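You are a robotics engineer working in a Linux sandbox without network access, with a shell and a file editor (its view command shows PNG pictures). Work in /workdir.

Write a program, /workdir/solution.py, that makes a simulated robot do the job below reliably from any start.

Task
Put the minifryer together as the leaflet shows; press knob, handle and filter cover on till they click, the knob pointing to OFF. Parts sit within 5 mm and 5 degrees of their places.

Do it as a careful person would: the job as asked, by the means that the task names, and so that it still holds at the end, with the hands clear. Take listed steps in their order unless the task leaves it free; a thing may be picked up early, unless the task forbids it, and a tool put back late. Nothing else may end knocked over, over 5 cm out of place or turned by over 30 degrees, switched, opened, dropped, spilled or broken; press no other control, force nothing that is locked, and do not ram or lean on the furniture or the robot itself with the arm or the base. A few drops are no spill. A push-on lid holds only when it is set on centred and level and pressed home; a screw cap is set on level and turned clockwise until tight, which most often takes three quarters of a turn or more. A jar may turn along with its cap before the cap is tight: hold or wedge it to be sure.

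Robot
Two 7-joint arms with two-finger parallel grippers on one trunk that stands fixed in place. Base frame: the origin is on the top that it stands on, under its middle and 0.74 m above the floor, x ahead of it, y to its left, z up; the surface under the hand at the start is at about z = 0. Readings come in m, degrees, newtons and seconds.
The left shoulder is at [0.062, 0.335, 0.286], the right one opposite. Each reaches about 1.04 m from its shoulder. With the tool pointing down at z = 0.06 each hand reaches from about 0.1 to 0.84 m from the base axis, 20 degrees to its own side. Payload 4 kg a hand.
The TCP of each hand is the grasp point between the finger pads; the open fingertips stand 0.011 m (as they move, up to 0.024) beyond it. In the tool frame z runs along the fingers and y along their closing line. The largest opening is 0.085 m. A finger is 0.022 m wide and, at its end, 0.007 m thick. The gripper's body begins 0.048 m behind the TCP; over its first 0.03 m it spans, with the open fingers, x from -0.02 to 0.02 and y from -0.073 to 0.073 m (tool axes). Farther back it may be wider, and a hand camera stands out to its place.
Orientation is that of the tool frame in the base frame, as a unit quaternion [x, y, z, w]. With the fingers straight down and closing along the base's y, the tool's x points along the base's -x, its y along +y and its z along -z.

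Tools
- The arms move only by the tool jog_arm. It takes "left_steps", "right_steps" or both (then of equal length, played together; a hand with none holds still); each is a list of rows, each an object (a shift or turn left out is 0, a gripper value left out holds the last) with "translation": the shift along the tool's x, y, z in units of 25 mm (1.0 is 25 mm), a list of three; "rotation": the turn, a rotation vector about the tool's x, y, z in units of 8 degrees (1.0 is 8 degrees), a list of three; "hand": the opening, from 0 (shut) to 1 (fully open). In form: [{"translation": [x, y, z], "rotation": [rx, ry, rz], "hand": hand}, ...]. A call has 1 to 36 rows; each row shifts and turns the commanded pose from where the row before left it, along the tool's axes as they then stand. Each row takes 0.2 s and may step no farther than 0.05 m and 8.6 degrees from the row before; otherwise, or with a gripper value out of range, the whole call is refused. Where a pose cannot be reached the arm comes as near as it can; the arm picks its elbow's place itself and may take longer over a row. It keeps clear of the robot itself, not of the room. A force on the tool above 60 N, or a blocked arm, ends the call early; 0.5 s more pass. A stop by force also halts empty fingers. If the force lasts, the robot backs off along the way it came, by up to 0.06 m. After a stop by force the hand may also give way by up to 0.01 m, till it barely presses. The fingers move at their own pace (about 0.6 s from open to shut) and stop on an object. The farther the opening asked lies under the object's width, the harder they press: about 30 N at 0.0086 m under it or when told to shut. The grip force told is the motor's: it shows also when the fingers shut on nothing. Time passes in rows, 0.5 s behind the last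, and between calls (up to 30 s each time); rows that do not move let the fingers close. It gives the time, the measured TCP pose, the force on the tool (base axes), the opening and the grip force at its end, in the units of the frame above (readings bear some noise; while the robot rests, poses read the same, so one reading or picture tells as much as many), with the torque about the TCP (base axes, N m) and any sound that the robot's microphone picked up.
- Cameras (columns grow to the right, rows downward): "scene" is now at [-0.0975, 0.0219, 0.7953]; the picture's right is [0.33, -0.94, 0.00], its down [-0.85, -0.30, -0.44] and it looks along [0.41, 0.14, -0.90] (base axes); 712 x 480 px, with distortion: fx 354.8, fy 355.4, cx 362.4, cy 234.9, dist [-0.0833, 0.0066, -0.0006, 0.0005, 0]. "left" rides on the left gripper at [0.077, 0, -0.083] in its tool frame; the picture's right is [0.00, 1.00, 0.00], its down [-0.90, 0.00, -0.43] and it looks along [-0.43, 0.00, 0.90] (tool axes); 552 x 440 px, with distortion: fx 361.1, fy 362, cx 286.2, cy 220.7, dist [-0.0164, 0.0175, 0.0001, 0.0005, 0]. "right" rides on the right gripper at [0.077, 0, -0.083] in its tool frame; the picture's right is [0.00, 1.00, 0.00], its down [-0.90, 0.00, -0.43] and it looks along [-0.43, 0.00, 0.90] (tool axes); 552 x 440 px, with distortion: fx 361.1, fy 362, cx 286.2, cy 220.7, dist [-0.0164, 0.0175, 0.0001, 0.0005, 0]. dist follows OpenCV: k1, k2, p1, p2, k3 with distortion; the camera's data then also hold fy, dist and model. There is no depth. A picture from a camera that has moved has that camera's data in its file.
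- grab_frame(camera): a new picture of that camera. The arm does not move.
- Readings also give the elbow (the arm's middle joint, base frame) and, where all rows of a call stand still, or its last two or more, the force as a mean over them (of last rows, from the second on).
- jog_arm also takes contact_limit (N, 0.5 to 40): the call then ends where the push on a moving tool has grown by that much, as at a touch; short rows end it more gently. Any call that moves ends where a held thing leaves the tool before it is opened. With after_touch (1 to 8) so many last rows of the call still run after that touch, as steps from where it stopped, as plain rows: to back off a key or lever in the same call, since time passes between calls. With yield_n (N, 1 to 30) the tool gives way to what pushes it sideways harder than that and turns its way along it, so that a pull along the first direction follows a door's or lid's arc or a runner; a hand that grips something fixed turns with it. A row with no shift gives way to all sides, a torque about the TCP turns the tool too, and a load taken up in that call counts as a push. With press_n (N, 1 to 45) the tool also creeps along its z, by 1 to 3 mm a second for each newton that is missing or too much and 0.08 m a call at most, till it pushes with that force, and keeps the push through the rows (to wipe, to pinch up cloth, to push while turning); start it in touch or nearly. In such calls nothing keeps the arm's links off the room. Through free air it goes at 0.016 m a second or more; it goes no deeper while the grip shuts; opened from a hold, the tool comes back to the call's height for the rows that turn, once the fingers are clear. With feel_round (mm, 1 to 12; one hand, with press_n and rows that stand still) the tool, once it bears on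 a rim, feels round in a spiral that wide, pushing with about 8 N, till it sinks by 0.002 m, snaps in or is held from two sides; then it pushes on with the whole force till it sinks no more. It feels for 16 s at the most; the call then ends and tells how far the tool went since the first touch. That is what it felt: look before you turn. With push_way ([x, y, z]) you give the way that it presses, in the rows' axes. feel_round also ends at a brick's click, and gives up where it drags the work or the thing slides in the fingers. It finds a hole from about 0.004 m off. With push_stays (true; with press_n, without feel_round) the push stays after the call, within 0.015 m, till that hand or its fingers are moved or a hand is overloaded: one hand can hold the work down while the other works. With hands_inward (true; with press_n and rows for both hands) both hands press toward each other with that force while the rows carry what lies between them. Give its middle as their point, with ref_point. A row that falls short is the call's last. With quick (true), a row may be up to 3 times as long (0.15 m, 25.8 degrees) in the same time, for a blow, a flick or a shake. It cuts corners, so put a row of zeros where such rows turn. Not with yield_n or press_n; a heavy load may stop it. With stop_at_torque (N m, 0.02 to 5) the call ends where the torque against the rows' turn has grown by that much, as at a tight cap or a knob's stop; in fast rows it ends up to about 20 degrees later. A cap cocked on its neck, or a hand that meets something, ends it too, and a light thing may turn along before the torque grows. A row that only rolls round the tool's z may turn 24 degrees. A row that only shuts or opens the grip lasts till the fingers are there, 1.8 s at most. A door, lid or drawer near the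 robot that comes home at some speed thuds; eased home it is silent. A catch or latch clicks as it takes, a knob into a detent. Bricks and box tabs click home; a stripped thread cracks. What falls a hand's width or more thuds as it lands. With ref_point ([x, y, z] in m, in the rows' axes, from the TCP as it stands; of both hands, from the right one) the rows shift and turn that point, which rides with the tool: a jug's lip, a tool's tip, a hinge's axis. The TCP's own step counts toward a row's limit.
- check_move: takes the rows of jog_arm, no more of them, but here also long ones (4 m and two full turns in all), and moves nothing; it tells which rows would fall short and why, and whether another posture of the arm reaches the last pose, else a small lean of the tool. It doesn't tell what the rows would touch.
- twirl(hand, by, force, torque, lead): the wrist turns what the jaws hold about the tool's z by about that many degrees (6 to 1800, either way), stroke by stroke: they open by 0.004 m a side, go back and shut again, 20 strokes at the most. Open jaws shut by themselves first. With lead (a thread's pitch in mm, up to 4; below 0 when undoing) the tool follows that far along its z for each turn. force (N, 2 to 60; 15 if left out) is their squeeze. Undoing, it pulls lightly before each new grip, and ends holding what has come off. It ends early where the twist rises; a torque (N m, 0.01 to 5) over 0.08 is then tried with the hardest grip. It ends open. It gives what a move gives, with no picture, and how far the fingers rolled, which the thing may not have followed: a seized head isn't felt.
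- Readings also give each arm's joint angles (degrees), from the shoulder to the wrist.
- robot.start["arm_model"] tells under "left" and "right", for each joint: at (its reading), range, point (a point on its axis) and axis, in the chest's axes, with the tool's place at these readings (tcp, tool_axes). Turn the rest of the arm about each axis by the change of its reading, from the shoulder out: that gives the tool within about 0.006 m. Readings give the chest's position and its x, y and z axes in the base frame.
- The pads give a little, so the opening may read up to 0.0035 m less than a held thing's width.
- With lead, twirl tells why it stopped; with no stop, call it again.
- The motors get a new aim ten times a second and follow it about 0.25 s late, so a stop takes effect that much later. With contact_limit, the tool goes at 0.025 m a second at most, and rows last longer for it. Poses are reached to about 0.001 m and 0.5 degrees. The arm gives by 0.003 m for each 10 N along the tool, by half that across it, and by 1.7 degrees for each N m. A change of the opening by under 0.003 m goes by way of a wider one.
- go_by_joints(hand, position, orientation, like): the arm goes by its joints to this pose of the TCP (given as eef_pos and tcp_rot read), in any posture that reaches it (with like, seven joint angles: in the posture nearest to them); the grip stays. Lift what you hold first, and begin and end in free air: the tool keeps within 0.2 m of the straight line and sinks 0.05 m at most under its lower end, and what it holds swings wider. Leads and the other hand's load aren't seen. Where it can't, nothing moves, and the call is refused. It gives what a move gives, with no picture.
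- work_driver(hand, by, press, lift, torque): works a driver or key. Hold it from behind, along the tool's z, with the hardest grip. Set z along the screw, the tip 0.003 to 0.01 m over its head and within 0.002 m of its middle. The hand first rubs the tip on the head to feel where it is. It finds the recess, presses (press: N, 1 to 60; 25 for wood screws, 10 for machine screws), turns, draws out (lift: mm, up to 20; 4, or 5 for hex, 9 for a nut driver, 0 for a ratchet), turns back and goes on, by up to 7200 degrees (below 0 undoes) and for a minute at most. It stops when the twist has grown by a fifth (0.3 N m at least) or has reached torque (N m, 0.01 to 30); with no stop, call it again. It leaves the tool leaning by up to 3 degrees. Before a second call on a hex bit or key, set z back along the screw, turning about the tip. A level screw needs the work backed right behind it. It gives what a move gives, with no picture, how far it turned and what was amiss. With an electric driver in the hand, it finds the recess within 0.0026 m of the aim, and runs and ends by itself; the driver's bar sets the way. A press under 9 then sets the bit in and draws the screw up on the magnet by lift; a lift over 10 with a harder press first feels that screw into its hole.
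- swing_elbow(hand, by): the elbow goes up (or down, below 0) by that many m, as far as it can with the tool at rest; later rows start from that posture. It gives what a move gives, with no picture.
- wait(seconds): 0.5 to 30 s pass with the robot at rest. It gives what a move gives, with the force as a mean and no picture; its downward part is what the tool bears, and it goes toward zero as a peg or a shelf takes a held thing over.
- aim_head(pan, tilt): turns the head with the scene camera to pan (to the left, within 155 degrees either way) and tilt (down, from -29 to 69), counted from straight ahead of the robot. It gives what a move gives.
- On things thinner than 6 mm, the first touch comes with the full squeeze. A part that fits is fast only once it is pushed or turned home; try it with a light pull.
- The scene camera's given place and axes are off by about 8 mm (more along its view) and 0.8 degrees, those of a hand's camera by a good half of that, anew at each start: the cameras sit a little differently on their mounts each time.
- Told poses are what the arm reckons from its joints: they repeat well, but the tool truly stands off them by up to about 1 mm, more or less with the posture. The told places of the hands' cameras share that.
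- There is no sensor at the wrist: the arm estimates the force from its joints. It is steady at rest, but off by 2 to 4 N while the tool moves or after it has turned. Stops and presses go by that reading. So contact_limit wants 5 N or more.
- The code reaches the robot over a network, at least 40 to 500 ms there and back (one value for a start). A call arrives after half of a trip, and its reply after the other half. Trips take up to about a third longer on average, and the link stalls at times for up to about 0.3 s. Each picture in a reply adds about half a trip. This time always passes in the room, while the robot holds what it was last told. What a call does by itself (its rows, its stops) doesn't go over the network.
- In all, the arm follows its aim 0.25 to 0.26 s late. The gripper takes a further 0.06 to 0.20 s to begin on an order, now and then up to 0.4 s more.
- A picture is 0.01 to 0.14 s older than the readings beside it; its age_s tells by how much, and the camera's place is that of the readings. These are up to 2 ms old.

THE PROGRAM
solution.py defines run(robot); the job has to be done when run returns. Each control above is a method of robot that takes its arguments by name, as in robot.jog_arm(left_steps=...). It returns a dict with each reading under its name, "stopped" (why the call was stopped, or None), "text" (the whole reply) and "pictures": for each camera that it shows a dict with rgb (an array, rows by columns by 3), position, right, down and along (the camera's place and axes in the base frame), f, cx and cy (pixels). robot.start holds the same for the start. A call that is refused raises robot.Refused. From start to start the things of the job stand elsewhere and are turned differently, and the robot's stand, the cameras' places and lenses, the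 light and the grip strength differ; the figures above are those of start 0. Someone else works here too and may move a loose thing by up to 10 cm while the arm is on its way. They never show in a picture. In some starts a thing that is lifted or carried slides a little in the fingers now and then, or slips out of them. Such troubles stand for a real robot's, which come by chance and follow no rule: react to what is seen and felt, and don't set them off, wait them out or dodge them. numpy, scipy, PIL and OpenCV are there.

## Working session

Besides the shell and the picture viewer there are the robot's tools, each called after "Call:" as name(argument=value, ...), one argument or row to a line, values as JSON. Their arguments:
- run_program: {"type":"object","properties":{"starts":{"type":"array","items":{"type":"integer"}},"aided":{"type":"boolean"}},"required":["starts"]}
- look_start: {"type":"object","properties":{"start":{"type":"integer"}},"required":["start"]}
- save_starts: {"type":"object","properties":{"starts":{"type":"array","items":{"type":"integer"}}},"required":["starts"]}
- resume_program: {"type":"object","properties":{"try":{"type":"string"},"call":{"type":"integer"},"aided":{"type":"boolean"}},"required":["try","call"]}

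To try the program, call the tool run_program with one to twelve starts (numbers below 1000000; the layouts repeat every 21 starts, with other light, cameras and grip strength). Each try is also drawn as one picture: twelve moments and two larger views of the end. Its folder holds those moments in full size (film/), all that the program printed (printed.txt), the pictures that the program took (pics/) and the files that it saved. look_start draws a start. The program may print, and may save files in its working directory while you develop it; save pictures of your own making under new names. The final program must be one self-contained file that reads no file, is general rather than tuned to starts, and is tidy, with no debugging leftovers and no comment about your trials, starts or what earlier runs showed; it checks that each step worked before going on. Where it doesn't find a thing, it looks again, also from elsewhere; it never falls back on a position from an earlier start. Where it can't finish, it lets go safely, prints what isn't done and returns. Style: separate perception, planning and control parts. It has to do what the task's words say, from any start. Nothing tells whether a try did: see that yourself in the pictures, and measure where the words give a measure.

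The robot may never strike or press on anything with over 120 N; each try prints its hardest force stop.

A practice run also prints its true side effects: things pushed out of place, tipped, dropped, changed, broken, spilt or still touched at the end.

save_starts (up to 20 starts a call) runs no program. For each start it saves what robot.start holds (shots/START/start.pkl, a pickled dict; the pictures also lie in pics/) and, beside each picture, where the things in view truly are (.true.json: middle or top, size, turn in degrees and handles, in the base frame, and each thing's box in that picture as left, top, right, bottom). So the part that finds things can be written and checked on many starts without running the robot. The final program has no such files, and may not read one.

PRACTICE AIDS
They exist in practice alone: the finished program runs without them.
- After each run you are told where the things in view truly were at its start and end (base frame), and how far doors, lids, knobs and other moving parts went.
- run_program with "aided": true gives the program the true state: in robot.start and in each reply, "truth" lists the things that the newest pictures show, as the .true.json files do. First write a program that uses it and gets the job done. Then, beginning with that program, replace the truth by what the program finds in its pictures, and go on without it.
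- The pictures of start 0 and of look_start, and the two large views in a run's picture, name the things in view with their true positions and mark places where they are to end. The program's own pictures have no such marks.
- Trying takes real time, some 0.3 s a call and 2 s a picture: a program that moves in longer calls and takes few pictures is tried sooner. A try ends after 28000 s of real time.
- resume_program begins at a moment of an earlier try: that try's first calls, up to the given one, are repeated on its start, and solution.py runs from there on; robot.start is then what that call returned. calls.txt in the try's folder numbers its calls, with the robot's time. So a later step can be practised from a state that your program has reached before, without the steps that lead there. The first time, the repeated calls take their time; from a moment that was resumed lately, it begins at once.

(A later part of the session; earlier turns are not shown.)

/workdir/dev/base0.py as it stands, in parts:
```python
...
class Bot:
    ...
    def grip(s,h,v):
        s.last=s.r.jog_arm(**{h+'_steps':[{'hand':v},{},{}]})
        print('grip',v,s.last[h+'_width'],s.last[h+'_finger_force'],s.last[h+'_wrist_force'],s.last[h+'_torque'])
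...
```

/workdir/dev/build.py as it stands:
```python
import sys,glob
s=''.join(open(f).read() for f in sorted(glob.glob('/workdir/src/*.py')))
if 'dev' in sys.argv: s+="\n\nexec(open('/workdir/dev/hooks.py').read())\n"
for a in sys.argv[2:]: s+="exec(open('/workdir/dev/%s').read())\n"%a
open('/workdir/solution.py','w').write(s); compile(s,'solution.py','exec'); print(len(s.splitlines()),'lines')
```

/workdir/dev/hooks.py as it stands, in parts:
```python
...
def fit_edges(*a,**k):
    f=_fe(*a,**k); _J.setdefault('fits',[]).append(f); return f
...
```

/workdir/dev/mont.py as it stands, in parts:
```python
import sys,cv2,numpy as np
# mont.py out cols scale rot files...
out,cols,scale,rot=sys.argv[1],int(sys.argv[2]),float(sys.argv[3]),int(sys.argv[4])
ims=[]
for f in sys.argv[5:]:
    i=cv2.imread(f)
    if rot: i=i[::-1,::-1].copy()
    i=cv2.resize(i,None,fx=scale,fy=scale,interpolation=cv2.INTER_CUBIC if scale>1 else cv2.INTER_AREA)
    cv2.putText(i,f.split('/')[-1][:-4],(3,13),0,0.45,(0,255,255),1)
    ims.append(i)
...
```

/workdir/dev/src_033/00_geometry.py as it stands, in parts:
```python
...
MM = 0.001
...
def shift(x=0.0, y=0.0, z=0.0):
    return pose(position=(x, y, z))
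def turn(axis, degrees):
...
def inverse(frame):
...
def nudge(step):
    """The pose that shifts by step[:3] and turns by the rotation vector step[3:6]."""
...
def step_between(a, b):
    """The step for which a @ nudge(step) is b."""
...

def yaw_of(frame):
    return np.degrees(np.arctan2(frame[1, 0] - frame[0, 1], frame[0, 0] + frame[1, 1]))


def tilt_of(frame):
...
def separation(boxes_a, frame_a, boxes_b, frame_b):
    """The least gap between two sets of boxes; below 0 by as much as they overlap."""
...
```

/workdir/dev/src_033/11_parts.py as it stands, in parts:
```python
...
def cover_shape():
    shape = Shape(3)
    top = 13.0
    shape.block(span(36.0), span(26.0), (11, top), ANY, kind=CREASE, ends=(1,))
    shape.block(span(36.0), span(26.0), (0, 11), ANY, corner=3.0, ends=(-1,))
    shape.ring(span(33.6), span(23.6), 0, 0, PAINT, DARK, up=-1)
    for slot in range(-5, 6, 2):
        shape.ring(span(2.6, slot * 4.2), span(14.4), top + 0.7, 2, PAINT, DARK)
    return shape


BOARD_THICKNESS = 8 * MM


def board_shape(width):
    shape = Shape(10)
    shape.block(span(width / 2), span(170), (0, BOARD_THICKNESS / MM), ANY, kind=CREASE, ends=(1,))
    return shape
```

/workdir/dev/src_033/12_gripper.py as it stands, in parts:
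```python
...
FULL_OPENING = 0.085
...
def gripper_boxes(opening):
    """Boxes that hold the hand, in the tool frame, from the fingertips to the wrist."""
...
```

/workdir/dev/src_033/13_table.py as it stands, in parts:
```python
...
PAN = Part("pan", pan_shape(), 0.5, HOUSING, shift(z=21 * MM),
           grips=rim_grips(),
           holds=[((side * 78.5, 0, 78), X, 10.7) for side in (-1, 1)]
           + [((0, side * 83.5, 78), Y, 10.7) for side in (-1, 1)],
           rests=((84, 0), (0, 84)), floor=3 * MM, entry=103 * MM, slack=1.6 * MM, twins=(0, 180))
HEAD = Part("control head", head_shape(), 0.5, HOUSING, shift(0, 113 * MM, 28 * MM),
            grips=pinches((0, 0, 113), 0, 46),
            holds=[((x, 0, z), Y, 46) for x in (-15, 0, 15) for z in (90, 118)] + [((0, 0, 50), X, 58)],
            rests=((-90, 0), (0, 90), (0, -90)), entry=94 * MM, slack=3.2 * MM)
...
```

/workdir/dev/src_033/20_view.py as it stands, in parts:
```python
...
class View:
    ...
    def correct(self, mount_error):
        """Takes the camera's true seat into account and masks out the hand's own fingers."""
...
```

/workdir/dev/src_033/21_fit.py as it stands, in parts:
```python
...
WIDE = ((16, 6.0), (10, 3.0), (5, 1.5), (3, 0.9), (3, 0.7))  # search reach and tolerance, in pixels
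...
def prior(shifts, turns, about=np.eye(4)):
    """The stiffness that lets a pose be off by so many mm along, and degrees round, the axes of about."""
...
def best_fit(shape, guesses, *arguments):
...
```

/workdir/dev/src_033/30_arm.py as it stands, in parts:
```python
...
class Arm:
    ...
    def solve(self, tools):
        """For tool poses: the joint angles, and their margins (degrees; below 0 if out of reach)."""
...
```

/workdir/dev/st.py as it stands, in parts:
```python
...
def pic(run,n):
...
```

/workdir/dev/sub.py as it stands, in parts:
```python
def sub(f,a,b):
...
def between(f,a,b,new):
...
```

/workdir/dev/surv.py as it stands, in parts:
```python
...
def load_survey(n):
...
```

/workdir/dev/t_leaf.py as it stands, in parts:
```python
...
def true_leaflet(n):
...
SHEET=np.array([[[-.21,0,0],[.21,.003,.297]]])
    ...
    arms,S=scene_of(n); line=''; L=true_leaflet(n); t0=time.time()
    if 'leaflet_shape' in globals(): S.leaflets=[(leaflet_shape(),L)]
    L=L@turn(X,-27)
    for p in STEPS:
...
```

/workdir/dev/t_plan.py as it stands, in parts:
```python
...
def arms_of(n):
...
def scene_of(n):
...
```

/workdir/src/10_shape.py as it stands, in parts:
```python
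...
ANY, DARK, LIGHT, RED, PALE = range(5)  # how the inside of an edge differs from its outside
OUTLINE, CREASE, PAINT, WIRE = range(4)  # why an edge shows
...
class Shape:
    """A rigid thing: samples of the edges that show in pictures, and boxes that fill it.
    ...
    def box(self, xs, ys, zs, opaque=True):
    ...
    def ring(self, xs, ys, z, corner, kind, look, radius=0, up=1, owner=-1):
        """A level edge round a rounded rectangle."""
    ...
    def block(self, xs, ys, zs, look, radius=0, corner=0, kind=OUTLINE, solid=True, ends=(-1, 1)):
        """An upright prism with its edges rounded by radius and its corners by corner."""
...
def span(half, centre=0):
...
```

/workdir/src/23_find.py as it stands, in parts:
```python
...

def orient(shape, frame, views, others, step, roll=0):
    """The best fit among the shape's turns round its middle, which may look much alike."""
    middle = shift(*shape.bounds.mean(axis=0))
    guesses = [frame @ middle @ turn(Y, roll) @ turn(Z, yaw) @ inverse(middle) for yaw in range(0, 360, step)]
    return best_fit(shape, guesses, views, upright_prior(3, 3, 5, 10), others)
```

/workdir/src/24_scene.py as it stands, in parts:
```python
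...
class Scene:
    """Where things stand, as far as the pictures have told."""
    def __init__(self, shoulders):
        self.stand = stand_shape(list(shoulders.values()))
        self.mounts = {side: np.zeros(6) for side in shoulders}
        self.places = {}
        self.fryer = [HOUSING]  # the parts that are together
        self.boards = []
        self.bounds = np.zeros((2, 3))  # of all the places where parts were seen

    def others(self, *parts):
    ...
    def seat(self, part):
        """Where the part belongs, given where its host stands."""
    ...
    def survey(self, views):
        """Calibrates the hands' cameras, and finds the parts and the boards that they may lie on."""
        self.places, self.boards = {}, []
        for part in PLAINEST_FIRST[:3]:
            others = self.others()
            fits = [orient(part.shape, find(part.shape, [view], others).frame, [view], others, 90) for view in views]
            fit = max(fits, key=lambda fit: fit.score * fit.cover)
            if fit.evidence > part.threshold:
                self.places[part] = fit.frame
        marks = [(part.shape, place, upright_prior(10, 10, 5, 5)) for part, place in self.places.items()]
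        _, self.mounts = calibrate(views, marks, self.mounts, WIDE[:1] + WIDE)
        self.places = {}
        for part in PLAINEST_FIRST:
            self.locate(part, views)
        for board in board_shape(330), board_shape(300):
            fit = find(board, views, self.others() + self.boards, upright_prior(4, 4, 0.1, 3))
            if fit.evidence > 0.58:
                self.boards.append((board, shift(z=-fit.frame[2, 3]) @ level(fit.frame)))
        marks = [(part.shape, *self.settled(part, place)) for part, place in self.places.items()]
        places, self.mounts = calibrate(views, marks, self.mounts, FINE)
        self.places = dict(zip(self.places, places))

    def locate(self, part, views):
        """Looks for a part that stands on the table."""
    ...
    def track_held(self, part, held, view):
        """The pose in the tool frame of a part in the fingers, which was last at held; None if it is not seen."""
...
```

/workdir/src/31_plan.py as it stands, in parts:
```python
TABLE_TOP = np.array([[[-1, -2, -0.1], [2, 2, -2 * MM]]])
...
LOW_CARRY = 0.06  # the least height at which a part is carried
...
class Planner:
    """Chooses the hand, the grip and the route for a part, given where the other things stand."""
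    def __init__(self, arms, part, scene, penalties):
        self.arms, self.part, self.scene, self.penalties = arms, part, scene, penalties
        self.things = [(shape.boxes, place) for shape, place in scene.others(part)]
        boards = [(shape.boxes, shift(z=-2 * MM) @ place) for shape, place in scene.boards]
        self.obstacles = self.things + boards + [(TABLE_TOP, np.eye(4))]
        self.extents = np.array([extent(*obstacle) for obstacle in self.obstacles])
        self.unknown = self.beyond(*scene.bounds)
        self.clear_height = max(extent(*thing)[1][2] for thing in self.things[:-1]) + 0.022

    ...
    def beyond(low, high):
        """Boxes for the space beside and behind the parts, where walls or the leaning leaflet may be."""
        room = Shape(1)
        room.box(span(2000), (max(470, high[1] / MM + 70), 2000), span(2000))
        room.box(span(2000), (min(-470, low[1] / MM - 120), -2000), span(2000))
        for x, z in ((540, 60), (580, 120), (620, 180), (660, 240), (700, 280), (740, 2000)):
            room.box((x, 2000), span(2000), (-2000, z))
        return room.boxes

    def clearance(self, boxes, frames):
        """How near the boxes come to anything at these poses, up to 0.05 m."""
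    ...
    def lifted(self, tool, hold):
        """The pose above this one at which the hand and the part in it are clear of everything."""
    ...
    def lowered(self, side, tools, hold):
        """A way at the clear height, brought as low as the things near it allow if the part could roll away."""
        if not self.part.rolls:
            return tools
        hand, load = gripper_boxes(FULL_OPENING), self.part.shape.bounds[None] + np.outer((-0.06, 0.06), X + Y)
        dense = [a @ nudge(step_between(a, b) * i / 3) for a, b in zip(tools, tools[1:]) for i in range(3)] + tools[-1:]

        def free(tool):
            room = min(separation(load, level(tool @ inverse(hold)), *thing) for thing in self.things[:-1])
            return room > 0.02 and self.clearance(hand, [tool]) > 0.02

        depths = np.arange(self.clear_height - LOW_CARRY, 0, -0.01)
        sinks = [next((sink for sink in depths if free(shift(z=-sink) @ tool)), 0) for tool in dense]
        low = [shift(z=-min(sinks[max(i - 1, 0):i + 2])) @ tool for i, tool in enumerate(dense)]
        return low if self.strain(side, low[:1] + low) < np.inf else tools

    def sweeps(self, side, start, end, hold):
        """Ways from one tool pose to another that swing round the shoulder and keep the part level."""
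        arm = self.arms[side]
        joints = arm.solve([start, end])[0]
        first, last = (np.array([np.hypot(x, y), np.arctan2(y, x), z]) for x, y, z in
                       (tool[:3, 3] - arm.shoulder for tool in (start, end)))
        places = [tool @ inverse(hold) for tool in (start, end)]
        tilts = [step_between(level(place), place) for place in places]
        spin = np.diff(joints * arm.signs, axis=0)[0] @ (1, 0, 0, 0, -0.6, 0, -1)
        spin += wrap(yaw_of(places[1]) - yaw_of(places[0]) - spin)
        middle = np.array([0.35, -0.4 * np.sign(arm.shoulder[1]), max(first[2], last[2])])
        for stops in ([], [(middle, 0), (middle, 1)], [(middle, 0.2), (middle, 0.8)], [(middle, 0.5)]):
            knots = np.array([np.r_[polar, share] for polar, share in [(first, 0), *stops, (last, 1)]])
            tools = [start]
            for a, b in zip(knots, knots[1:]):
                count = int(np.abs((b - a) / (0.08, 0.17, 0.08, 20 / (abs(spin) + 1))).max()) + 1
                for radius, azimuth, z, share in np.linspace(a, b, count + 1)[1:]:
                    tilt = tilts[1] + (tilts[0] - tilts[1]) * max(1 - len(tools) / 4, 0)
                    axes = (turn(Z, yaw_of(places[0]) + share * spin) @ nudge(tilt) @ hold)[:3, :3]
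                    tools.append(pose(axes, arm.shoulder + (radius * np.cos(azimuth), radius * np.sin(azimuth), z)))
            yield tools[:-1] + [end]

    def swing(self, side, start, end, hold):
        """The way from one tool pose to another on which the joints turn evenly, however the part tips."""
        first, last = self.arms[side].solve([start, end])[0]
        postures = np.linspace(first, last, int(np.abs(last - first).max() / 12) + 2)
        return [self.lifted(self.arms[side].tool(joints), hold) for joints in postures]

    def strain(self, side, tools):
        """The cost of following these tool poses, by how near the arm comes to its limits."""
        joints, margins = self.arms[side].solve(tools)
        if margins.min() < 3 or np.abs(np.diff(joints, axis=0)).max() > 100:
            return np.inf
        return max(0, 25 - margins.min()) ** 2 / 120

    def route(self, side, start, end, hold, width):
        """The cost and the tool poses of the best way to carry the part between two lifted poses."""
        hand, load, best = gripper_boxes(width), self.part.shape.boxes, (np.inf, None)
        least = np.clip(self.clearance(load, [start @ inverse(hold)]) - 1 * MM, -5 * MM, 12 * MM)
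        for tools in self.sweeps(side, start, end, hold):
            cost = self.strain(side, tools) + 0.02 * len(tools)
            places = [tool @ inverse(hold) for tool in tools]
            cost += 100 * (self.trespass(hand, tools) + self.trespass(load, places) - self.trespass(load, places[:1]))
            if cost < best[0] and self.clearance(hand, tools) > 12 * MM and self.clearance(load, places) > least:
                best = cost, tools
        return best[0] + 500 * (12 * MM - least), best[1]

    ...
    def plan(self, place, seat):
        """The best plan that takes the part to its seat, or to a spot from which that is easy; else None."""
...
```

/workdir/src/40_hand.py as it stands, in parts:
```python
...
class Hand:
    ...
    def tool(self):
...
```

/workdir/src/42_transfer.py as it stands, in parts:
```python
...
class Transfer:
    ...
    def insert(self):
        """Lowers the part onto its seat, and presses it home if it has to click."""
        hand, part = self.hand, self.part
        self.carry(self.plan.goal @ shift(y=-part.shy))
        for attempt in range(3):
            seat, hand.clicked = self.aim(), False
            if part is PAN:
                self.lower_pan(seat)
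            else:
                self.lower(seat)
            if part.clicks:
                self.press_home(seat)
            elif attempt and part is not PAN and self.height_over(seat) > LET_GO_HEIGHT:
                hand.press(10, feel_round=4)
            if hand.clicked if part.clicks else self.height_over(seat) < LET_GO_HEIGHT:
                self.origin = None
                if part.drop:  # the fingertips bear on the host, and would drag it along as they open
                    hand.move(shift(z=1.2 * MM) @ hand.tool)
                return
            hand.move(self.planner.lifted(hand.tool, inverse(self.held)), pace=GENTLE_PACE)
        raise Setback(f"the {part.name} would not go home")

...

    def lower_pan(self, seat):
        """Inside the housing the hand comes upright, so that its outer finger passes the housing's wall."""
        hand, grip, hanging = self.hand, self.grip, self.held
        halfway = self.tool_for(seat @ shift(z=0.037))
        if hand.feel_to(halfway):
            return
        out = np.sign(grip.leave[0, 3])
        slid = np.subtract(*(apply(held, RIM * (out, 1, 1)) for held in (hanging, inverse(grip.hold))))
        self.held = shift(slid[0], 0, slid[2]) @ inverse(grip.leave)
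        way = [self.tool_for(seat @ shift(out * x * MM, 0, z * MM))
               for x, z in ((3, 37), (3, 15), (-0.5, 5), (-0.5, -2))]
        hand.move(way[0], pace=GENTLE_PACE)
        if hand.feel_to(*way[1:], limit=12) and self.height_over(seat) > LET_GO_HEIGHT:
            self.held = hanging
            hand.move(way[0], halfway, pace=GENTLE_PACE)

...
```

View /tmp/s.png

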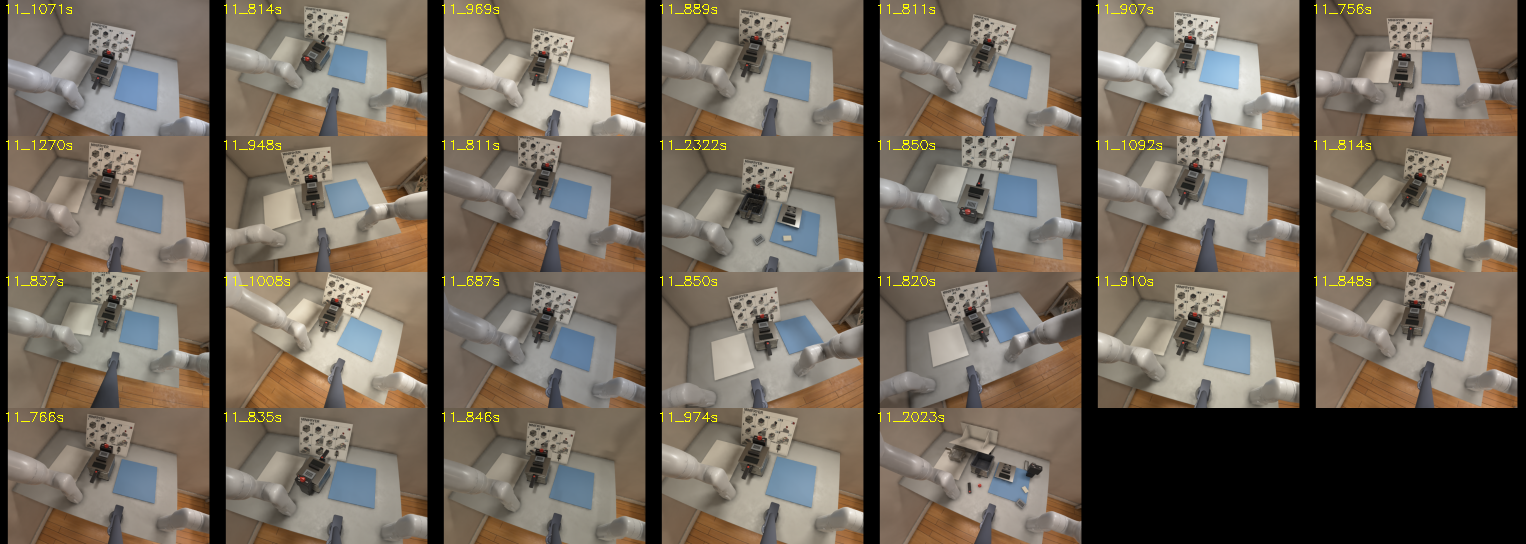

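```bash
cd /workdir/dev; cat > t_144.py <<'E'
from st import *
from t_leaf import true_leaflet,SHEET
run='037_start144'; arms=arms_of(60); S=Scene({h:a.shoulder for h,a in arms.items()})
S.survey([pic(run,n) for n in (6,9,13,17,21,27,30,34,38,42)])
S.places[PAN]=S.seat(PAN); S.fryer.append(PAN); L=true_leaflet(18)@turn(X,-27)
pl=Planner(arms,HEAD,S,defaultdict(float)); r=pl.plan(S.places[HEAD],S.seat(HEAD)); print(r.side,r.cost,(S.places[HEAD]@r.grip.take).round(3))
v=pic(run,287); v.opening=.046; v.correct(nudge(S.mounts['left'])); held=S.track_held(HEAD,inverse(pic(run,283).tool)@S.places[HEAD],v); hold=inverse(held)
print('tilt',tilt_of(v.tool@held))
ends=[pl.lifted(t,hold) for t in (v.tool,S.seat(HEAD)@hold)]
def room(T):
    D=[a@nudge(step_between(a,b)*i/4) for a,b in zip(T,T[1:]) for i in range(5)]
    return [round(1e3*min(separation(b,t@f,SHEET,L) for t in D)) for b,f in ((gripper_boxes(.046),np.eye(4)),(HEAD.shape.boxes,held))]
c,T=pl.route('left',*ends,hold,.046); print('route',c,T and (len(T),room(T)))
for T in pl.sweeps('left',*ends,hold): print(len(T),pl.strain('left',T),room(T))
print('swing',room(pl.swing('left',*ends,hold)))
E
python t_144.py
```

```text
left 1.12126649779764 [[-0.087  0.996  0.017  0.471]
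 [ 0.981  0.088 -0.172 -0.225]
 [-0.173  0.001 -0.985  0.145]
 [ 0.     0.     0.     1.   ]]
tilt 0.0
route 0.8382571277282443 (10, [107, -18])
10 0.43908066733535295 [107, -18]
17 0.43908066733535295 [125, -15]
14 0.43908066733535295 [125, -18]
11 0.43908066733535295 [125, -13]
swing [105, -19]
```

```bash
cd /workdir; cp -r src dev/src_036; cd dev; cat sub.py; cat > tmp.py <<'E'
from sub import *
sub('00','''def yaw_of(frame):''','''def subdivided(poses):
    """The way through the poses, with two more between each pair."""
    return [a @ nudge(step_between(a, b) * i / 3) for a, b in zip(poses, poses[1:]) for i in range(3)] + poses[-1:]


def yaw_of(frame):''')
sub('11','''BOARD_THICKNESS = 8 * MM
''','''BOARD_THICKNESS = 8 * MM
LEAFLET_SLOPE = 63  # degrees
''')
sub('11','''ANY, kind=CREASE, ends=(1,))
    return shape
''' if False else '''    shape.block(span(width / 2), span(170), (0, BOARD_THICKNESS / MM), ANY, kind=CREASE, ends=(1,))
    return shape
''','''    shape.block(span(width / 2), span(170), (0, BOARD_THICKNESS / MM), ANY, kind=CREASE, ends=(1,))
    return shape


def leaflet_shape():
    """The sheet, with its lower edge on the x axis. Its box takes in the stand behind it, and a margin."""
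    shape = Shape(12)
    shape.ring(span(210), (0, 297), 0, 0, PAINT, LIGHT)
    shape.box(span(222), (0, 309), (-170, 8))
    return shape
''')
sub('23','''def orient(shape''','''def find_leaflet(views, others):
    """The leaflet, which stands behind the parts and faces the robot, as a list of one (shape, pose) pair or none."""
    shape, slope = leaflet_shape(), turn(X, LEAFLET_SLOPE)
    stiffness = prior((20, 20, 2), (1, 0.1, 5), inverse(slope))
    guesses = [shift(x, y) @ turn(Z, -90) @ slope
               for x, y in itertools.product(np.arange(0.44, 0.66, 0.03), np.arange(-0.5, 0.51, 0.03))]
    rough = best_fit(shape, guesses, views, stiffness, (), WIDE[:3])
    fit = fit_edges(shape, rough.frame, views, stiffness, others)
    global LAST; LAST = fit, rough
    return [(shape, fit.frame)] if fit.evidence > 0.4 else []


def orient(shape''')
E
python tmp.py; cat > t_leaf2.py <<'E'
from t_plan import *
from t_leaf import true_leaflet
import lib
for n in map(int,sys.argv[1:]):
    V,T,tilt=load_survey(n); arms,S=scene_of(n)
    for v in V: v.correct(nudge(S.mounts[v.hand]))
    t0=time.time(); find_leaflet(V,S.others()); f,r=lib.LAST; e=step_between(true_leaflet(n),f.frame@turn(X,-63))
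    print(n%21,'%.0fs rough %.2f fit %.2f/%.1f'%(time.time()-t0,r.score,f.score,f.cover),(e[:3]*1e3).round(),np.degrees(e[3:]).round(1),flush=True)
E
export OMP_NUM_THREADS=1 OPENBLAS_NUM_THREADS=1; (python t_leaf2.py $(seq 42 52) > /tmp/l1.txt 2>&1 & python t_leaf2.py $(seq 53 62) > /tmp/l2.txt 2>&1; wait); cat /tmp/l1.txt /tmp/l2.txt
```

```text
def sub(f,a,b):
    f='/workdir/'+(f if '/' in f else __import__('glob').glob('/workdir/src/%s*'%f)[0][9:]); s=open(f).read(); assert s.count(a)>=1,(f,a); open(f,'w').write(s.replace(a,b))
def between(f,a,b,new):
    "replace from a up to (not including) b"
    f='/workdir/'+(f if '/' in f else __import__('glob').glob('/workdir/src/%s*'%f)[0][9:]); s=open(f).read(); i=s.index(a); j=s.index(b,i+1) if b else len(s); open(f,'w').write(s[:i]+new+s[j:])
0 2s rough 0.00 fit 0.00/0.0 [ 689. -126.    0.] [-0. -0. -1.]
1 2s rough 0.00 fit 0.00/0.0 [ 532. -101.    0.] [-0.  0.  1.]
2 2s rough 0.00 fit 0.00/0.0 [ 860. -114.    0.] [0. 0. 0.]
3 2s rough 0.00 fit 0.00/0.0 [ 707. -113.    0.] [0. 0. 0.]
4 2s rough 0.00 fit 0.00/0.0 [ 621. -122.    0.] [-0. -0. -1.]
5 2s rough 0.00 fit 0.00/0.0 [ 734. -109.    0.] [0. 0. 0.]
6 2s rough 0.00 fit 0.00/0.0 [ 718. -117.    0.] [0. 0. 0.]
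7 2s rough 0.00 fit 0.00/0.0 [ 645. -114.    0.] [0. 0. 0.]
8 2s rough 0.00 fit 0.00/0.0 [ 734. -109.    0.] [0. 0. 0.]
9 3s rough 0.00 fit 0.00/0.0 [ 766. -107.    0.] [0. 0. 0.]
10 3s rough 0.00 fit 0.00/0.0 [ 334. -109.    0.] [0. 0. 0.]
11 2s rough 0.00 fit 0.00/0.0 [ 334. -109.    0.] [0. 0. 0.]
12 2s rough 0.00 fit 0.00/0.0 [ 684. -109.    0.] [0. 0. 0.]
13 3s rough 0.00 fit 0.00/0.0 [ 734. -109.    0.] [0. 0. 0.]
14 2s rough 0.00 fit 0.00/0.0 [ 767. -100.    0.] [-0.  0.  1.]
15 2s rough 0.00 fit 0.00/0.0 [ 734. -109.    0.] [0. 0. 0.]
16 2s rough 0.00 fit 0.00/0.0 [733. -99.   0.] [-0.  0.  1.]
17 2s rough 0.00 fit 0.00/0.0 [726. -61.   0.] [0. 0. 0.]
18 2s rough 0.00 fit 0.00/0.0 [ 734. -109.    0.] [0. 0. 0.]
19 3s rough 0.00 fit 0.00/0.0 [ 734. -109.    0.] [0. 0. 0.]
20 2s rough 0.00 fit 0.00/0.0 [ 616. -121.    0.] [-0. -0. -1.]
```

```bash
cd /workdir/dev; python - <<'E'
from sub import *
sub('11','shape.box(span(222), (0, 309), (-170, 8))','shape.box(span(222), (0, 309), (-170, 8), opaque=False)')
E
export OMP_NUM_THREADS=1 OPENBLAS_NUM_THREADS=1; (python t_leaf2.py $(seq 42 52) > /tmp/l1.txt 2>&1 & python t_leaf2.py $(seq 53 62) > /tmp/l2.txt 2>&1; wait); cat /tmp/l1.txt /tmp/l2.txt
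```

```text
0 12s rough 0.83 fit 0.92/2.1 [-0. -0.  5.] [-3.   0.1  0. ]
1 13s rough 0.90 fit 0.91/2.1 [ 0. -0.  5.] [-2.2  0.   0.1]
2 12s rough 0.82 fit 0.87/1.6 [1. 2. 5.] [-2.9  0.1  0. ]
3 12s rough 0.72 fit 0.83/2.0 [-1. -0.  5.] [-3.1 -0.  -0.1]
4 13s rough 0.90 fit 0.91/2.4 [0. 2. 5.] [-2.7 -0.  -0.1]
5 12s rough 0.87 fit 0.88/2.4 [0. 1. 4.] [-2.8  0.3  0. ]
6 11s rough 0.81 fit 0.90/1.9 [0. 0. 5.] [-2.8  0.1  0.2]
7 12s rough 0.79 fit 0.88/2.0 [-0. -0.  5.] [-3.  -0.  -0.4]
8 12s rough 0.78 fit 0.88/2.0 [-1.  0.  6.] [-3.1  0.  -0. ]
9 11s rough 0.79 fit 0.89/1.9 [2. 2. 5.] [-3.   0.1  0.3]
10 12s rough 0.75 fit 0.84/2.3 [-0.  1.  5.] [-2.7 -0.1  0.1]
11 12s rough 0.72 fit 0.83/2.2 [-1. -0.  5.] [-2.8  0.   0.1]
12 13s rough 0.86 fit 0.89/2.4 [-1. -1.  4.] [-2.9  0.2  0.3]
13 12s rough 0.85 fit 0.86/2.3 [1. 1. 5.] [-2.9  0.1 -0. ]
14 13s rough 0.88 fit 0.90/2.1 [1. 0. 5.] [-2.9  0.1 -0. ]
15 12s rough 0.92 fit 0.93/2.5 [-1.  0.  5.] [-2.8  0.2  0.1]
16 13s rough 0.84 fit 0.90/2.2 [1. 1. 4.] [-2.5  0.3  0.5]
17 12s rough 0.75 fit 0.83/2.5 [1. 0. 4.] [-2.8  0.2  0.2]
18 12s rough 0.74 fit 0.86/2.1 [0. 0. 5.] [-3.   0.1 -0.1]
19 12s rough 0.85 fit 0.94/2.2 [-0.  1.  5.] [-2.7  0.2  0.2]
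20 13s rough 0.87 fit 0.88/2.4 [-1.  1.  5.] [-2.9  0.1  0. ]
```

```bash
cd /workdir/dev; cat > tmp.py <<'E'
from sub import *
sub('11','LEAFLET_SLOPE = 63  # degrees\n','LEAFLET_LEAN = shift(z=5 * MM) @ turn(X, 60)  # its pose on its stand\n')
between('23','def find_leaflet','def orient(shape','''def find_leaflet(views, others):
    """A list with the shape and the pose of the leaflet, if that is seen at the back, facing the robot."""
    shape, stiffness = leaflet_shape(), prior((20, 20, 1), (0.5, 0.1, 5), inverse(LEAFLET_LEAN))
    guesses = [shift(x, y) @ turn(Z, -90) @ LEAFLET_LEAN
               for x, y in itertools.product(np.arange(0.44, 0.66, 0.03), np.arange(-0.5, 0.51, 0.03))]
    rough = best_fit(shape, guesses, views, stiffness, (), WIDE[:3])
    fit = fit_edges(shape, rough.frame, views, stiffness, others)
    return [(shape, fit.frame)] if fit.evidence > 0.5 else []


''')
sub('24','''        self.boards = []
''','''        self.boards, self.leaflet = [], []  # as (shape, pose) pairs
''')
sub('24','''and finds the parts and the boards that they may lie on."""''','''and finds the parts, the boards that they may lie on and the leaflet."""''')
sub('24','''        self.places = dict(zip(self.places, places))
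''','''        self.places = dict(zip(self.places, places))
        self.leaflet = find_leaflet(views, self.others())
''')
sub('31','self.things + boards + [(TABLE_TOP','self.things + boards + scene.leaflet + [(TABLE_TOP')
sub('31','where walls or the leaning leaflet may be.','where walls and other things may be.')
sub('31','''        dense = [a @ nudge(step_between(a, b) * i / 3) for a, b in zip(tools, tools[1:]) for i in range(3)] + tools[-1:]
''','')
sub('31','''        depths = np.arange(self.clear_height - LOW_CARRY, 0, -0.01)
''','''        dense, depths = subdivided(tools), np.arange(self.clear_height - LOW_CARRY, 0, -0.01)
''')
sub('31','''        for stops in ([], [(middle, 0), (middle, 1)], [(middle, 0.2), (middle, 0.8)], [(middle, 0.5)]):
''','''        for stops in ([], [(middle, 0), (middle, 1)], [(middle, 0.2), (middle, 0.8)], [(middle, 0.5)],
                      [(first, 0.5)], [(last, 0.5)], [(first, 0.4), (middle, 0.8)], [(middle, 0.2), (last, 0.6)]):
''')
between('31','    def swing(self','    def strain(','''    def swing(self, side, start, end, hold):
        """The way from one tool pose to another on which the joints turn evenly, however the part tips."""
        arm = self.arms[side]
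        first, last = arm.solve([start, end])[0]
        postures = np.linspace(first, last, int(np.abs(last - first).max() / 12) + 2)
        ways = [[start, *(shift(z=rise) @ self.lifted(arm.tool(joints), hold) for joints in postures), end]
                for rise in (0, 0.05, 0.1, 0.15)]
        return max(ways, key=lambda way: min(*self.room_along(way, hold, FULL_OPENING), 8 * MM))

    def room_along(self, tools, hold, width):
        """How near the hand, and the part in it, come to anything on the way through these tool poses."""
        dense = subdivided(tools)
        return self.clearance(gripper_boxes(width), dense), self.clearance(self.part.shape.boxes, dense @ inverse(hold))

''')
sub('31','''            if cost < best[0] and self.clearance(hand, tools) > 12 * MM and self.clearance(load, places) > least:
''','''            if cost < best[0] and np.greater(self.room_along(tools, hold, width), (12 * MM, least)).all():
''')
E
python tmp.py
sed -i "s/S.leaflets=\[(leaflet_shape(),L)\]/S.leaflet=[(leaflet_shape(),L@LEAFLET_LEAN)]/; s/L=L@turn(X,-27)/L=L@shift(z=.005)@turn(X,-30)/" t_leaf.py; sed -i 's/@turn(X,-27)/@shift(z=.005)@turn(X,-30)/' t_144.py
export OMP_NUM_THREADS=1 OPENBLAS_NUM_THREADS=1; (python t_leaf.py $(seq 42 52) > /tmp/l1.txt 2>&1 & (python t_144.py; python t_leaf.py $(seq 53 62)) > /tmp/l2.txt 2>&1; wait); cat /tmp/l1.txt /tmp/l2.txt
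```

```text
Traceback (most recent call last):
  File "/workdir/dev/t_leaf.py", line 21, in <module>
    pl=Planner(arms,p,S,defaultdict(float)); r=pl.plan(S.places[p],S.seat(p))
  File "/workdir/src/31_plan.py", line 32, in __init__
    self.extents = np.array([extent(*obstacle) for obstacle in self.obstacles])
                             ~~~~~~^^^^^^^^^^^
  File "/workdir/src/00_geometry.py", line 114, in extent
    corners = apply(frame, box_corners(boxes))
                           ~~~~~~~~~~~^^^^^^^
  File "/workdir/src/00_geometry.py", line 98, in box_corners
    return np.asarray(boxes)[:, picks, np.arange(3)]
           ~~~~~~~~~~~~~~~~~^^^^^^^^^^^^^^^^^^^^^^^^
IndexError: too many indices for array: array is 0-dimensional, but 3 were indexed
Traceback (most recent call last):
  File "/workdir/dev/t_144.py", line 6, in <module>
    pl=Planner(arms,HEAD,S,defaultdict(float)); r=pl.plan(S.places[HEAD],S.seat(HEAD)); print(r.side,r.cost,(S.places[HEAD]@r.grip.take).round(3))
  File "/workdir/src/31_plan.py", line 32, in __init__
    self.extents = np.array([extent(*obstacle) for obstacle in self.obstacles])
                             ~~~~~~^^^^^^^^^^^
  File "/workdir/src/00_geometry.py", line 114, in extent
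    corners = apply(frame, box_corners(boxes))
                           ~~~~~~~~~~~^^^^^^^
  File "/workdir/src/00_geometry.py", line 98, in box_corners
    return np.asarray(boxes)[:, picks, np.arange(3)]
           ~~~~~~~~~~~~~~~~~^^^^^^^^^^^^^^^^^^^^^^^^
IndexError: too many indices for array: array is 0-dimensional, but 3 were indexed
Traceback (most recent call last):
  File "/workdir/dev/t_leaf.py", line 21, in <module>
    pl=Planner(arms,p,S,defaultdict(float)); r=pl.plan(S.places[p],S.seat(p))
  File "/workdir/src/31_plan.py", line 32, in __init__
    self.extents = np.array([extent(*obstacle) for obstacle in self.obstacles])
                             ~~~~~~^^^^^^^^^^^
  File "/workdir/src/00_geometry.py", line 114, in extent
    corners = apply(frame, box_corners(boxes))
                           ~~~~~~~~~~~^^^^^^^
  File "/workdir/src/00_geometry.py", line 98, in box_corners
    return np.asarray(boxes)[:, picks, np.arange(3)]
           ~~~~~~~~~~~~~~~~~^^^^^^^^^^^^^^^^^^^^^^^^
IndexError: too many indices for array: array is 0-dimensional, but 3 were indexed
```

```bash
cd /workdir/dev; python - <<'E'
from sub import *
sub('31','''        boards = [(shape.boxes, shift(z=-2 * MM) @ place) for shape, place in scene.boards]
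        self.obstacles = self.things + boards + scene.leaflet + [''','''        props = [(shape.boxes, shift(z=-2 * MM) @ place) for shape, place in scene.boards + scene.leaflet]
        self.obstacles = self.things + props + [''')
E
export OMP_NUM_THREADS=1 OPENBLAS_NUM_THREADS=1; (python t_leaf.py $(seq 42 52) > /tmp/l1.txt 2>&1 & (python t_144.py; python t_leaf.py $(seq 53 62)) > /tmp/l2.txt 2>&1; wait); cat /tmp/l1.txt /tmp/l2.txt
```

```text
 0 13  | l  1.2  81  | r  0.8  36  | l  0.2 113  | l  0.2  40  | r  0.1 263  | l  0.1  34  | l  0.5 100  | l  1.7 138 
 1 16  | r  1.4 113  | r  0.2  66  | r  0.5  48  | l  0.2  46  | r  0.2 253  | l  0.1  55  | l  0.4 152  | l  0.1 167 
 2 18  | l  5.5  94  | r  1.4  50  | l  0.1 127  | l  0.1  49  | l  7.1 214  | l  0.1 131  | r  0.7 157  | l  0.1 135 
 3 15  | l  1.3  78  | r  2.8  36  | l  0.1 112  | l  0.1  30  | l  8.1 150 > l  0.5 112  | l  0.1  36  | l  0.2 122  | r  1.6 137 
 4 13  | l  4.6 246  | r  0.2 103  | l  0.1 251  | l  0.1  94  | r  4.0 112  | l  0.2  30  | l  0.1 333  | l  0.2 255 
 5 18  | l  6.1 160  | r  0.5  78  | r  8.5 190 > l  0.2 105  | l  0.5  95  | l  7.5 147 > r  0.5 167  | l  0.1  26  | r  0.2 194  | l  0.7 209 
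 6 13  | l  2.0  88  | r  1.6  45  | l  0.1 123  | l  0.1  62  | r  4.0 228  | l  0.1  34  | r  0.5 152  | l  0.1 130 
 7 24  | l  2.1  85  | r  0.2  42  | l  1.1  86  | l  0.1  35  | r  7.0 130 > r  0.5 164  | l  0.1  31  | l  0.1 129  | l  0.5 143 
 8 15  | l  3.3  85  | l  0.6  41  | r  1.6  69  | l  0.1  42  | l  6.2 141 > l  0.6 219  | l  0.1  26  | r  3.1 149  | l  0.1 126 
 9 13  | l  1.4  86  | l  0.2  41  | l  0.2 118  | l  0.1  34  | r  0.5 275  | l  0.1  56  | l  0.5 106  | l  0.2 126 
10 14  | l  1.3  83  | r  0.2  42  | r  0.6  57  | l  0.1  64  | r  0.2 128  | r  0.1  26  | l  0.5 150  | r  3.6 143 
left 1.12126649779764 [[-0.087  0.996  0.017  0.471]
 [ 0.981  0.088 -0.172 -0.225]
 [-0.173  0.001 -0.985  0.145]
 [ 0.     0.     0.     1.   ]]
tilt 0.0
route 1.5855252602970007 (12, [135, 61])
10 0.43908066733535295 [117, -15]
17 0.43908066733535295 [135, -8]
14 0.43908066733535295 [135, -12]
11 0.43908066733535295 [135, -15]
11 inf [112, 53]
11 0.43908066733535295 [116, -30]
12 1.1487372544596446 [135, 61]
14 0.43908066733535295 [135, -12]
swing [135, 29]
11 16  | r  1.2  76  | r  0.1  36  | l  1.5 114  | l  0.1  33  | l  0.1 263  | r  0.1  27  | r  1.9 143  | r 10.3 163 > r  0.2 121 
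12 16  | l  4.5  95  | r  0.5  43  | l  0.5  94  | l  0.1  31  | l  8.6 130 > r  1.8 160  | l  0.1  27  | l  0.3 138  | l  0.2 136 
13 21  | l  1.6 102  | l  1.7  56  | l  0.2 132  | l  0.1  23  | l  4.9  95 > l  0.2 111  | l  0.1 102  | l  0.1 159  | l  0.5 157 
14 13  | l  4.8 119  | r  0.7  72  | l  0.1 148  | l  0.1  54  | l  3.1 181  | l  0.1  44  | l  0.2 158  | r  0.4 156 
15 17  | l  4.3 140  | r  0.1 113  | l  1.5 223  | l  0.1  53  | l  5.3 169 > r  0.3  89  | r  0.5  38  | l  0.1  34  | l  0.1 256 
16 12  | l  3.1  89  | l  3.4  47  | l  0.2  38  | l  0.1  66  | r  0.3 274  | l  0.1 125  | l  0.1 134  | l  1.0 111 
17 19  | l  1.3  76  | r  0.9  33  | l  0.5 108  | l  0.1  30  | l  6.8 120 > l  0.4 190  | l  0.1  37  | r  0.6 100  | l  0.5  96 
18 11  | l  1.3  75  | l  1.2  32  | l  1.1 108  | l  0.1  38  | r  5.3 278 > l  0.2 258  | l  0.1  40  | l  0.1 118  | l  0.6  94 
19 11  | l  1.3  91  | l  0.8  47  | l  0.4 122  | l  0.1  71  | r  1.7 251  | l  0.1 127  | r  0.4 155  | l  0.5 110 
20  7  | l  4.2 188  | r  0.1  82  | l  0.1 233  | l  0.2  35  | l  1.2 201  | l  0.1  29  | l  0.3 251  | r  0.8 162 
```

```bash
cd /workdir/dev; python - <<'E'
from sub import *
sub('42','self.lower_pan(seat)','self.lower_pan(seat, 3.5 + 1.5 * attempt)')
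sub('42','''    def lower_pan(self, seat):
        """Inside the housing the hand comes upright, so that its outer finger passes the housing's wall."""''','''    def lower_pan(self, seat, aside):
        """Halfway down the hand comes upright and goes so many mm aside, for its outer finger to pass the housing."""''')
sub('42','((3, 37), (3, 15),','((aside, 37), (aside, 15),')
E
cd ..; python dev/build.py; python dev/unused.py
```

```text
2281 lines
long lines 0 120
```

Call:
run_program(
  starts=[144,155,165],
)

```text
start 144: the program ran to its end; ended at 757 s after 425 calls; force stops 0; side effects: none; picture: runs/039_start144/film.png
truly, at the start (base frame, m): minifryer housing middle [0.4, 0.207, 0.062], turned -91.0 degrees; oil pan middle [0.194, 0.624, 0.058], turned -172.0 degrees; control head middle [0.548, -0.221, 0.085], turned 95.0 degrees; small fry basket middle [0.438, 0.499, 0.06], turned -176.0 degrees; minifryer lid middle [0.421, -0.015, 0.034], turned -88.0 degrees; grease filter middle [0.32, -0.223, 0.013], turned -133.0 degrees; heat knob middle [0.21, 0.161, 0.011], turned -83.0 degrees; basket handle middle [0.155, 0.234, 0.009], turned 120.0 degrees; filter cover middle [0.184, -0.213, 0.014], turned -112.0 degrees; blue prep board middle [0.354, -0.087, 0.004], turned -88.0 degrees; minifryer leaflet middle [0.645, 0.234, 0.133], turned -90.0 degrees
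truly, at the end (base frame, m): minifryer housing middle [0.4, 0.207, 0.062], turned -91.0 degrees; oil pan middle [0.395, 0.206, 0.071], turned -91.0 degrees; control head middle [0.434, 0.207, 0.106], turned -91.0 degrees; small fry basket middle [0.363, 0.206, 0.087], turned -91.0 degrees; minifryer lid middle [0.395, 0.206, 0.14], turned -90.0 degrees; heat knob middle [0.51, 0.206, 0.186], turned -91.0 degrees; basket handle middle [0.247, 0.208, 0.136], turned -91.0 degrees; filter cover middle [0.447, 0.206, 0.147], turned -91.0 degrees

start 155: the program ran to its end; ended at 866 s after 415 calls; force stops 0; side effects: none; picture: runs/039_start155/film.png
truly, at the start (base frame, m): minifryer housing middle [0.387, 0.25, 0.062], turned -86.0 degrees; oil pan middle [0.28, 0.578, 0.058], turned -92.0 degrees; control head middle [0.506, -0.207, 0.085], turned 89.0 degrees; small fry basket middle [0.443, 0.487, 0.06], turned 178.0 degrees; minifryer lid middle [0.435, -0.001, 0.034], turned -90.0 degrees; grease filter middle [0.297, 0.088, 0.013], turned -94.0 degrees; heat knob middle [0.389, -0.306, 0.011], turned 58.0 degrees; basket handle middle [0.257, 0.4, 0.017], turned -103.0 degrees; filter cover middle [0.289, -0.15, 0.015], turned -130.0 degrees; minifryer leaflet middle [0.645, 0.234, 0.133], turned -90.0 degrees; blue prep board middle [0.365, -0.071, 0.004], turned -90.0 degrees
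truly, at the end (base frame, m): minifryer housing middle [0.387, 0.249, 0.062], turned -86.0 degrees; oil pan middle [0.383, 0.249, 0.071], turned -86.0 degrees; control head middle [0.421, 0.252, 0.106], turned -86.0 degrees; small fry basket middle [0.35, 0.247, 0.087], turned -86.0 degrees; minifryer lid middle [0.382, 0.249, 0.14], turned -86.0 degrees; heat knob middle [0.497, 0.257, 0.186], turned -86.0 degrees; basket handle middle [0.234, 0.239, 0.136], turned -86.0 degrees; filter cover middle [0.434, 0.253, 0.147], turned -86.0 degrees
Trying again: the fingers met something on their way to the handle

start 165: the program ran to its end; ended at 956 s after 484 calls; force stops 0; side effects: none; picture: runs/039_start165/film.png
truly, at the start (base frame, m): minifryer housing middle [0.4, 0.206, 0.062], turned -91.0 degrees; oil pan middle [0.195, 0.624, 0.058], turned -172.0 degrees; control head middle [0.548, -0.222, 0.085], turned 95.0 degrees; small fry basket middle [0.439, 0.498, 0.06], turned -176.0 degrees; minifryer lid middle [0.421, -0.015, 0.034], turned -88.0 degrees; grease filter middle [0.32, -0.223, 0.013], turned -133.0 degrees; heat knob middle [0.21, 0.161, 0.011], turned -83.0 degrees; basket handle middle [0.155, 0.234, 0.009], turned 120.0 degrees; filter cover middle [0.184, -0.213, 0.014], turned -112.0 degrees; minifryer leaflet middle [0.645, 0.234, 0.133], turned -90.0 degrees; blue prep board middle [0.354, -0.087, 0.004], turned -88.0 degrees
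truly, at the end (base frame, m): minifryer housing middle [0.4, 0.206, 0.062], turned -91.0 degrees; oil pan middle [0.395, 0.206, 0.071], turned -91.0 degrees; control head middle [0.434, 0.206, 0.105], turned -91.0 degrees; small fry basket middle [0.362, 0.206, 0.087], turned -91.0 degrees; minifryer lid middle [0.394, 0.207, 0.141], turned -90.0 degrees; heat knob middle [0.509, 0.205, 0.186], turned -91.0 degrees; basket handle middle [0.246, 0.207, 0.136], turned -91.0 degrees; filter cover middle [0.446, 0.207, 0.147], turned -90.0 degrees
Trying again: the handle is not in the fingers
```

```bash
cd /workdir; cp solution.py dev/solution_039.py; cd dev; cat > tmp.py <<'E'
from st import *
for run in sys.argv[1:]:
  s=''
  for f in sorted(glob.glob(f'/workdir/runs/{run}/pics/*.png'))[52:90]:
    n=int(f.split('/')[-1][:3]); v=pic(run,n); T=v.tool
    s+='%d%s(%d %d %d) '%(n,v.hand[0],*(T[:3,3]*1000))
  print(run,s)
E
python tmp.py 039_start155 039_start165
```

```text
039_start155 235l(443 536 325) 238l(301 243 326) 242l(300 244 253) 245l(300 243 233) 253l(300 243 249) 258l(432 268 339) 261l(422 211 340) 264l(274 396 309) 269l(274 395 106) 277l(352 364 339) 280l(334 463 339) 283l(359 414 309) 289l(358 414 105) 292l(346 416 36) 296l(347 417 248) 299l(268 242 247) 302l(269 242 192) 305l(268 243 172) 314l(282 241 248) 318l(323 242 339) 321l(295 194 339) 325l(427 -1 309) 330l(427 -1 133) 333l(427 -1 63) 337l(426 0 274) 340l(368 247 274) 343l(367 248 202) 347l(368 247 182) 354l(375 249 248) 358l(375 292 339) 361l(418 277 339) 366r(269 90 310) 371r(270 91 101) 374r(290 88 33) 378r(270 91 246) 381r(427 251 245) 384r(427 252 199) 387r(427 252 179) 
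039_start165 225l(312 208 253) 229l(313 208 233) 237l(315 208 249) 241l(449 206 340) 245l(420 155 339) 249r(180 236 310) 254r(183 250 96) 258r(183 249 26) 262r(183 248 246) 271r(209 34 250) 275r(192 99 340) 278r(286 65 340) 282l(209 -32 309) 288l(211 -33 104) 291l(210 -33 35) 295l(212 -34 245) 303l(195 -99 339) 306l(290 -64 339) 309l(221 -59 309) 315l(223 -54 105) 318l(222 -58 35) 322l(220 -59 246) 325l(463 14 404) 329l(463 14 404) 337r(415 -12 356) 347r(210 33 249) 351r(191 98 340) 354r(286 64 340) 357r(209 33 310) 363r(209 33 105) 366r(209 32 34) 370r(209 31 245) 373r(274 209 245) 376r(275 209 190) 379r(276 210 170) 388r(283 207 249) 392r(330 191 340) 395r(287 155 340) 
```

```bash
cd /workdir/runs; python ../dev/mont.py /tmp/s.png 5 0.55 1 039_start155/pics/{264,269,277,289,292}_*.png 039_start165/pics/{288,291,295,303,315}_*.png
```

```text
(no output)
```

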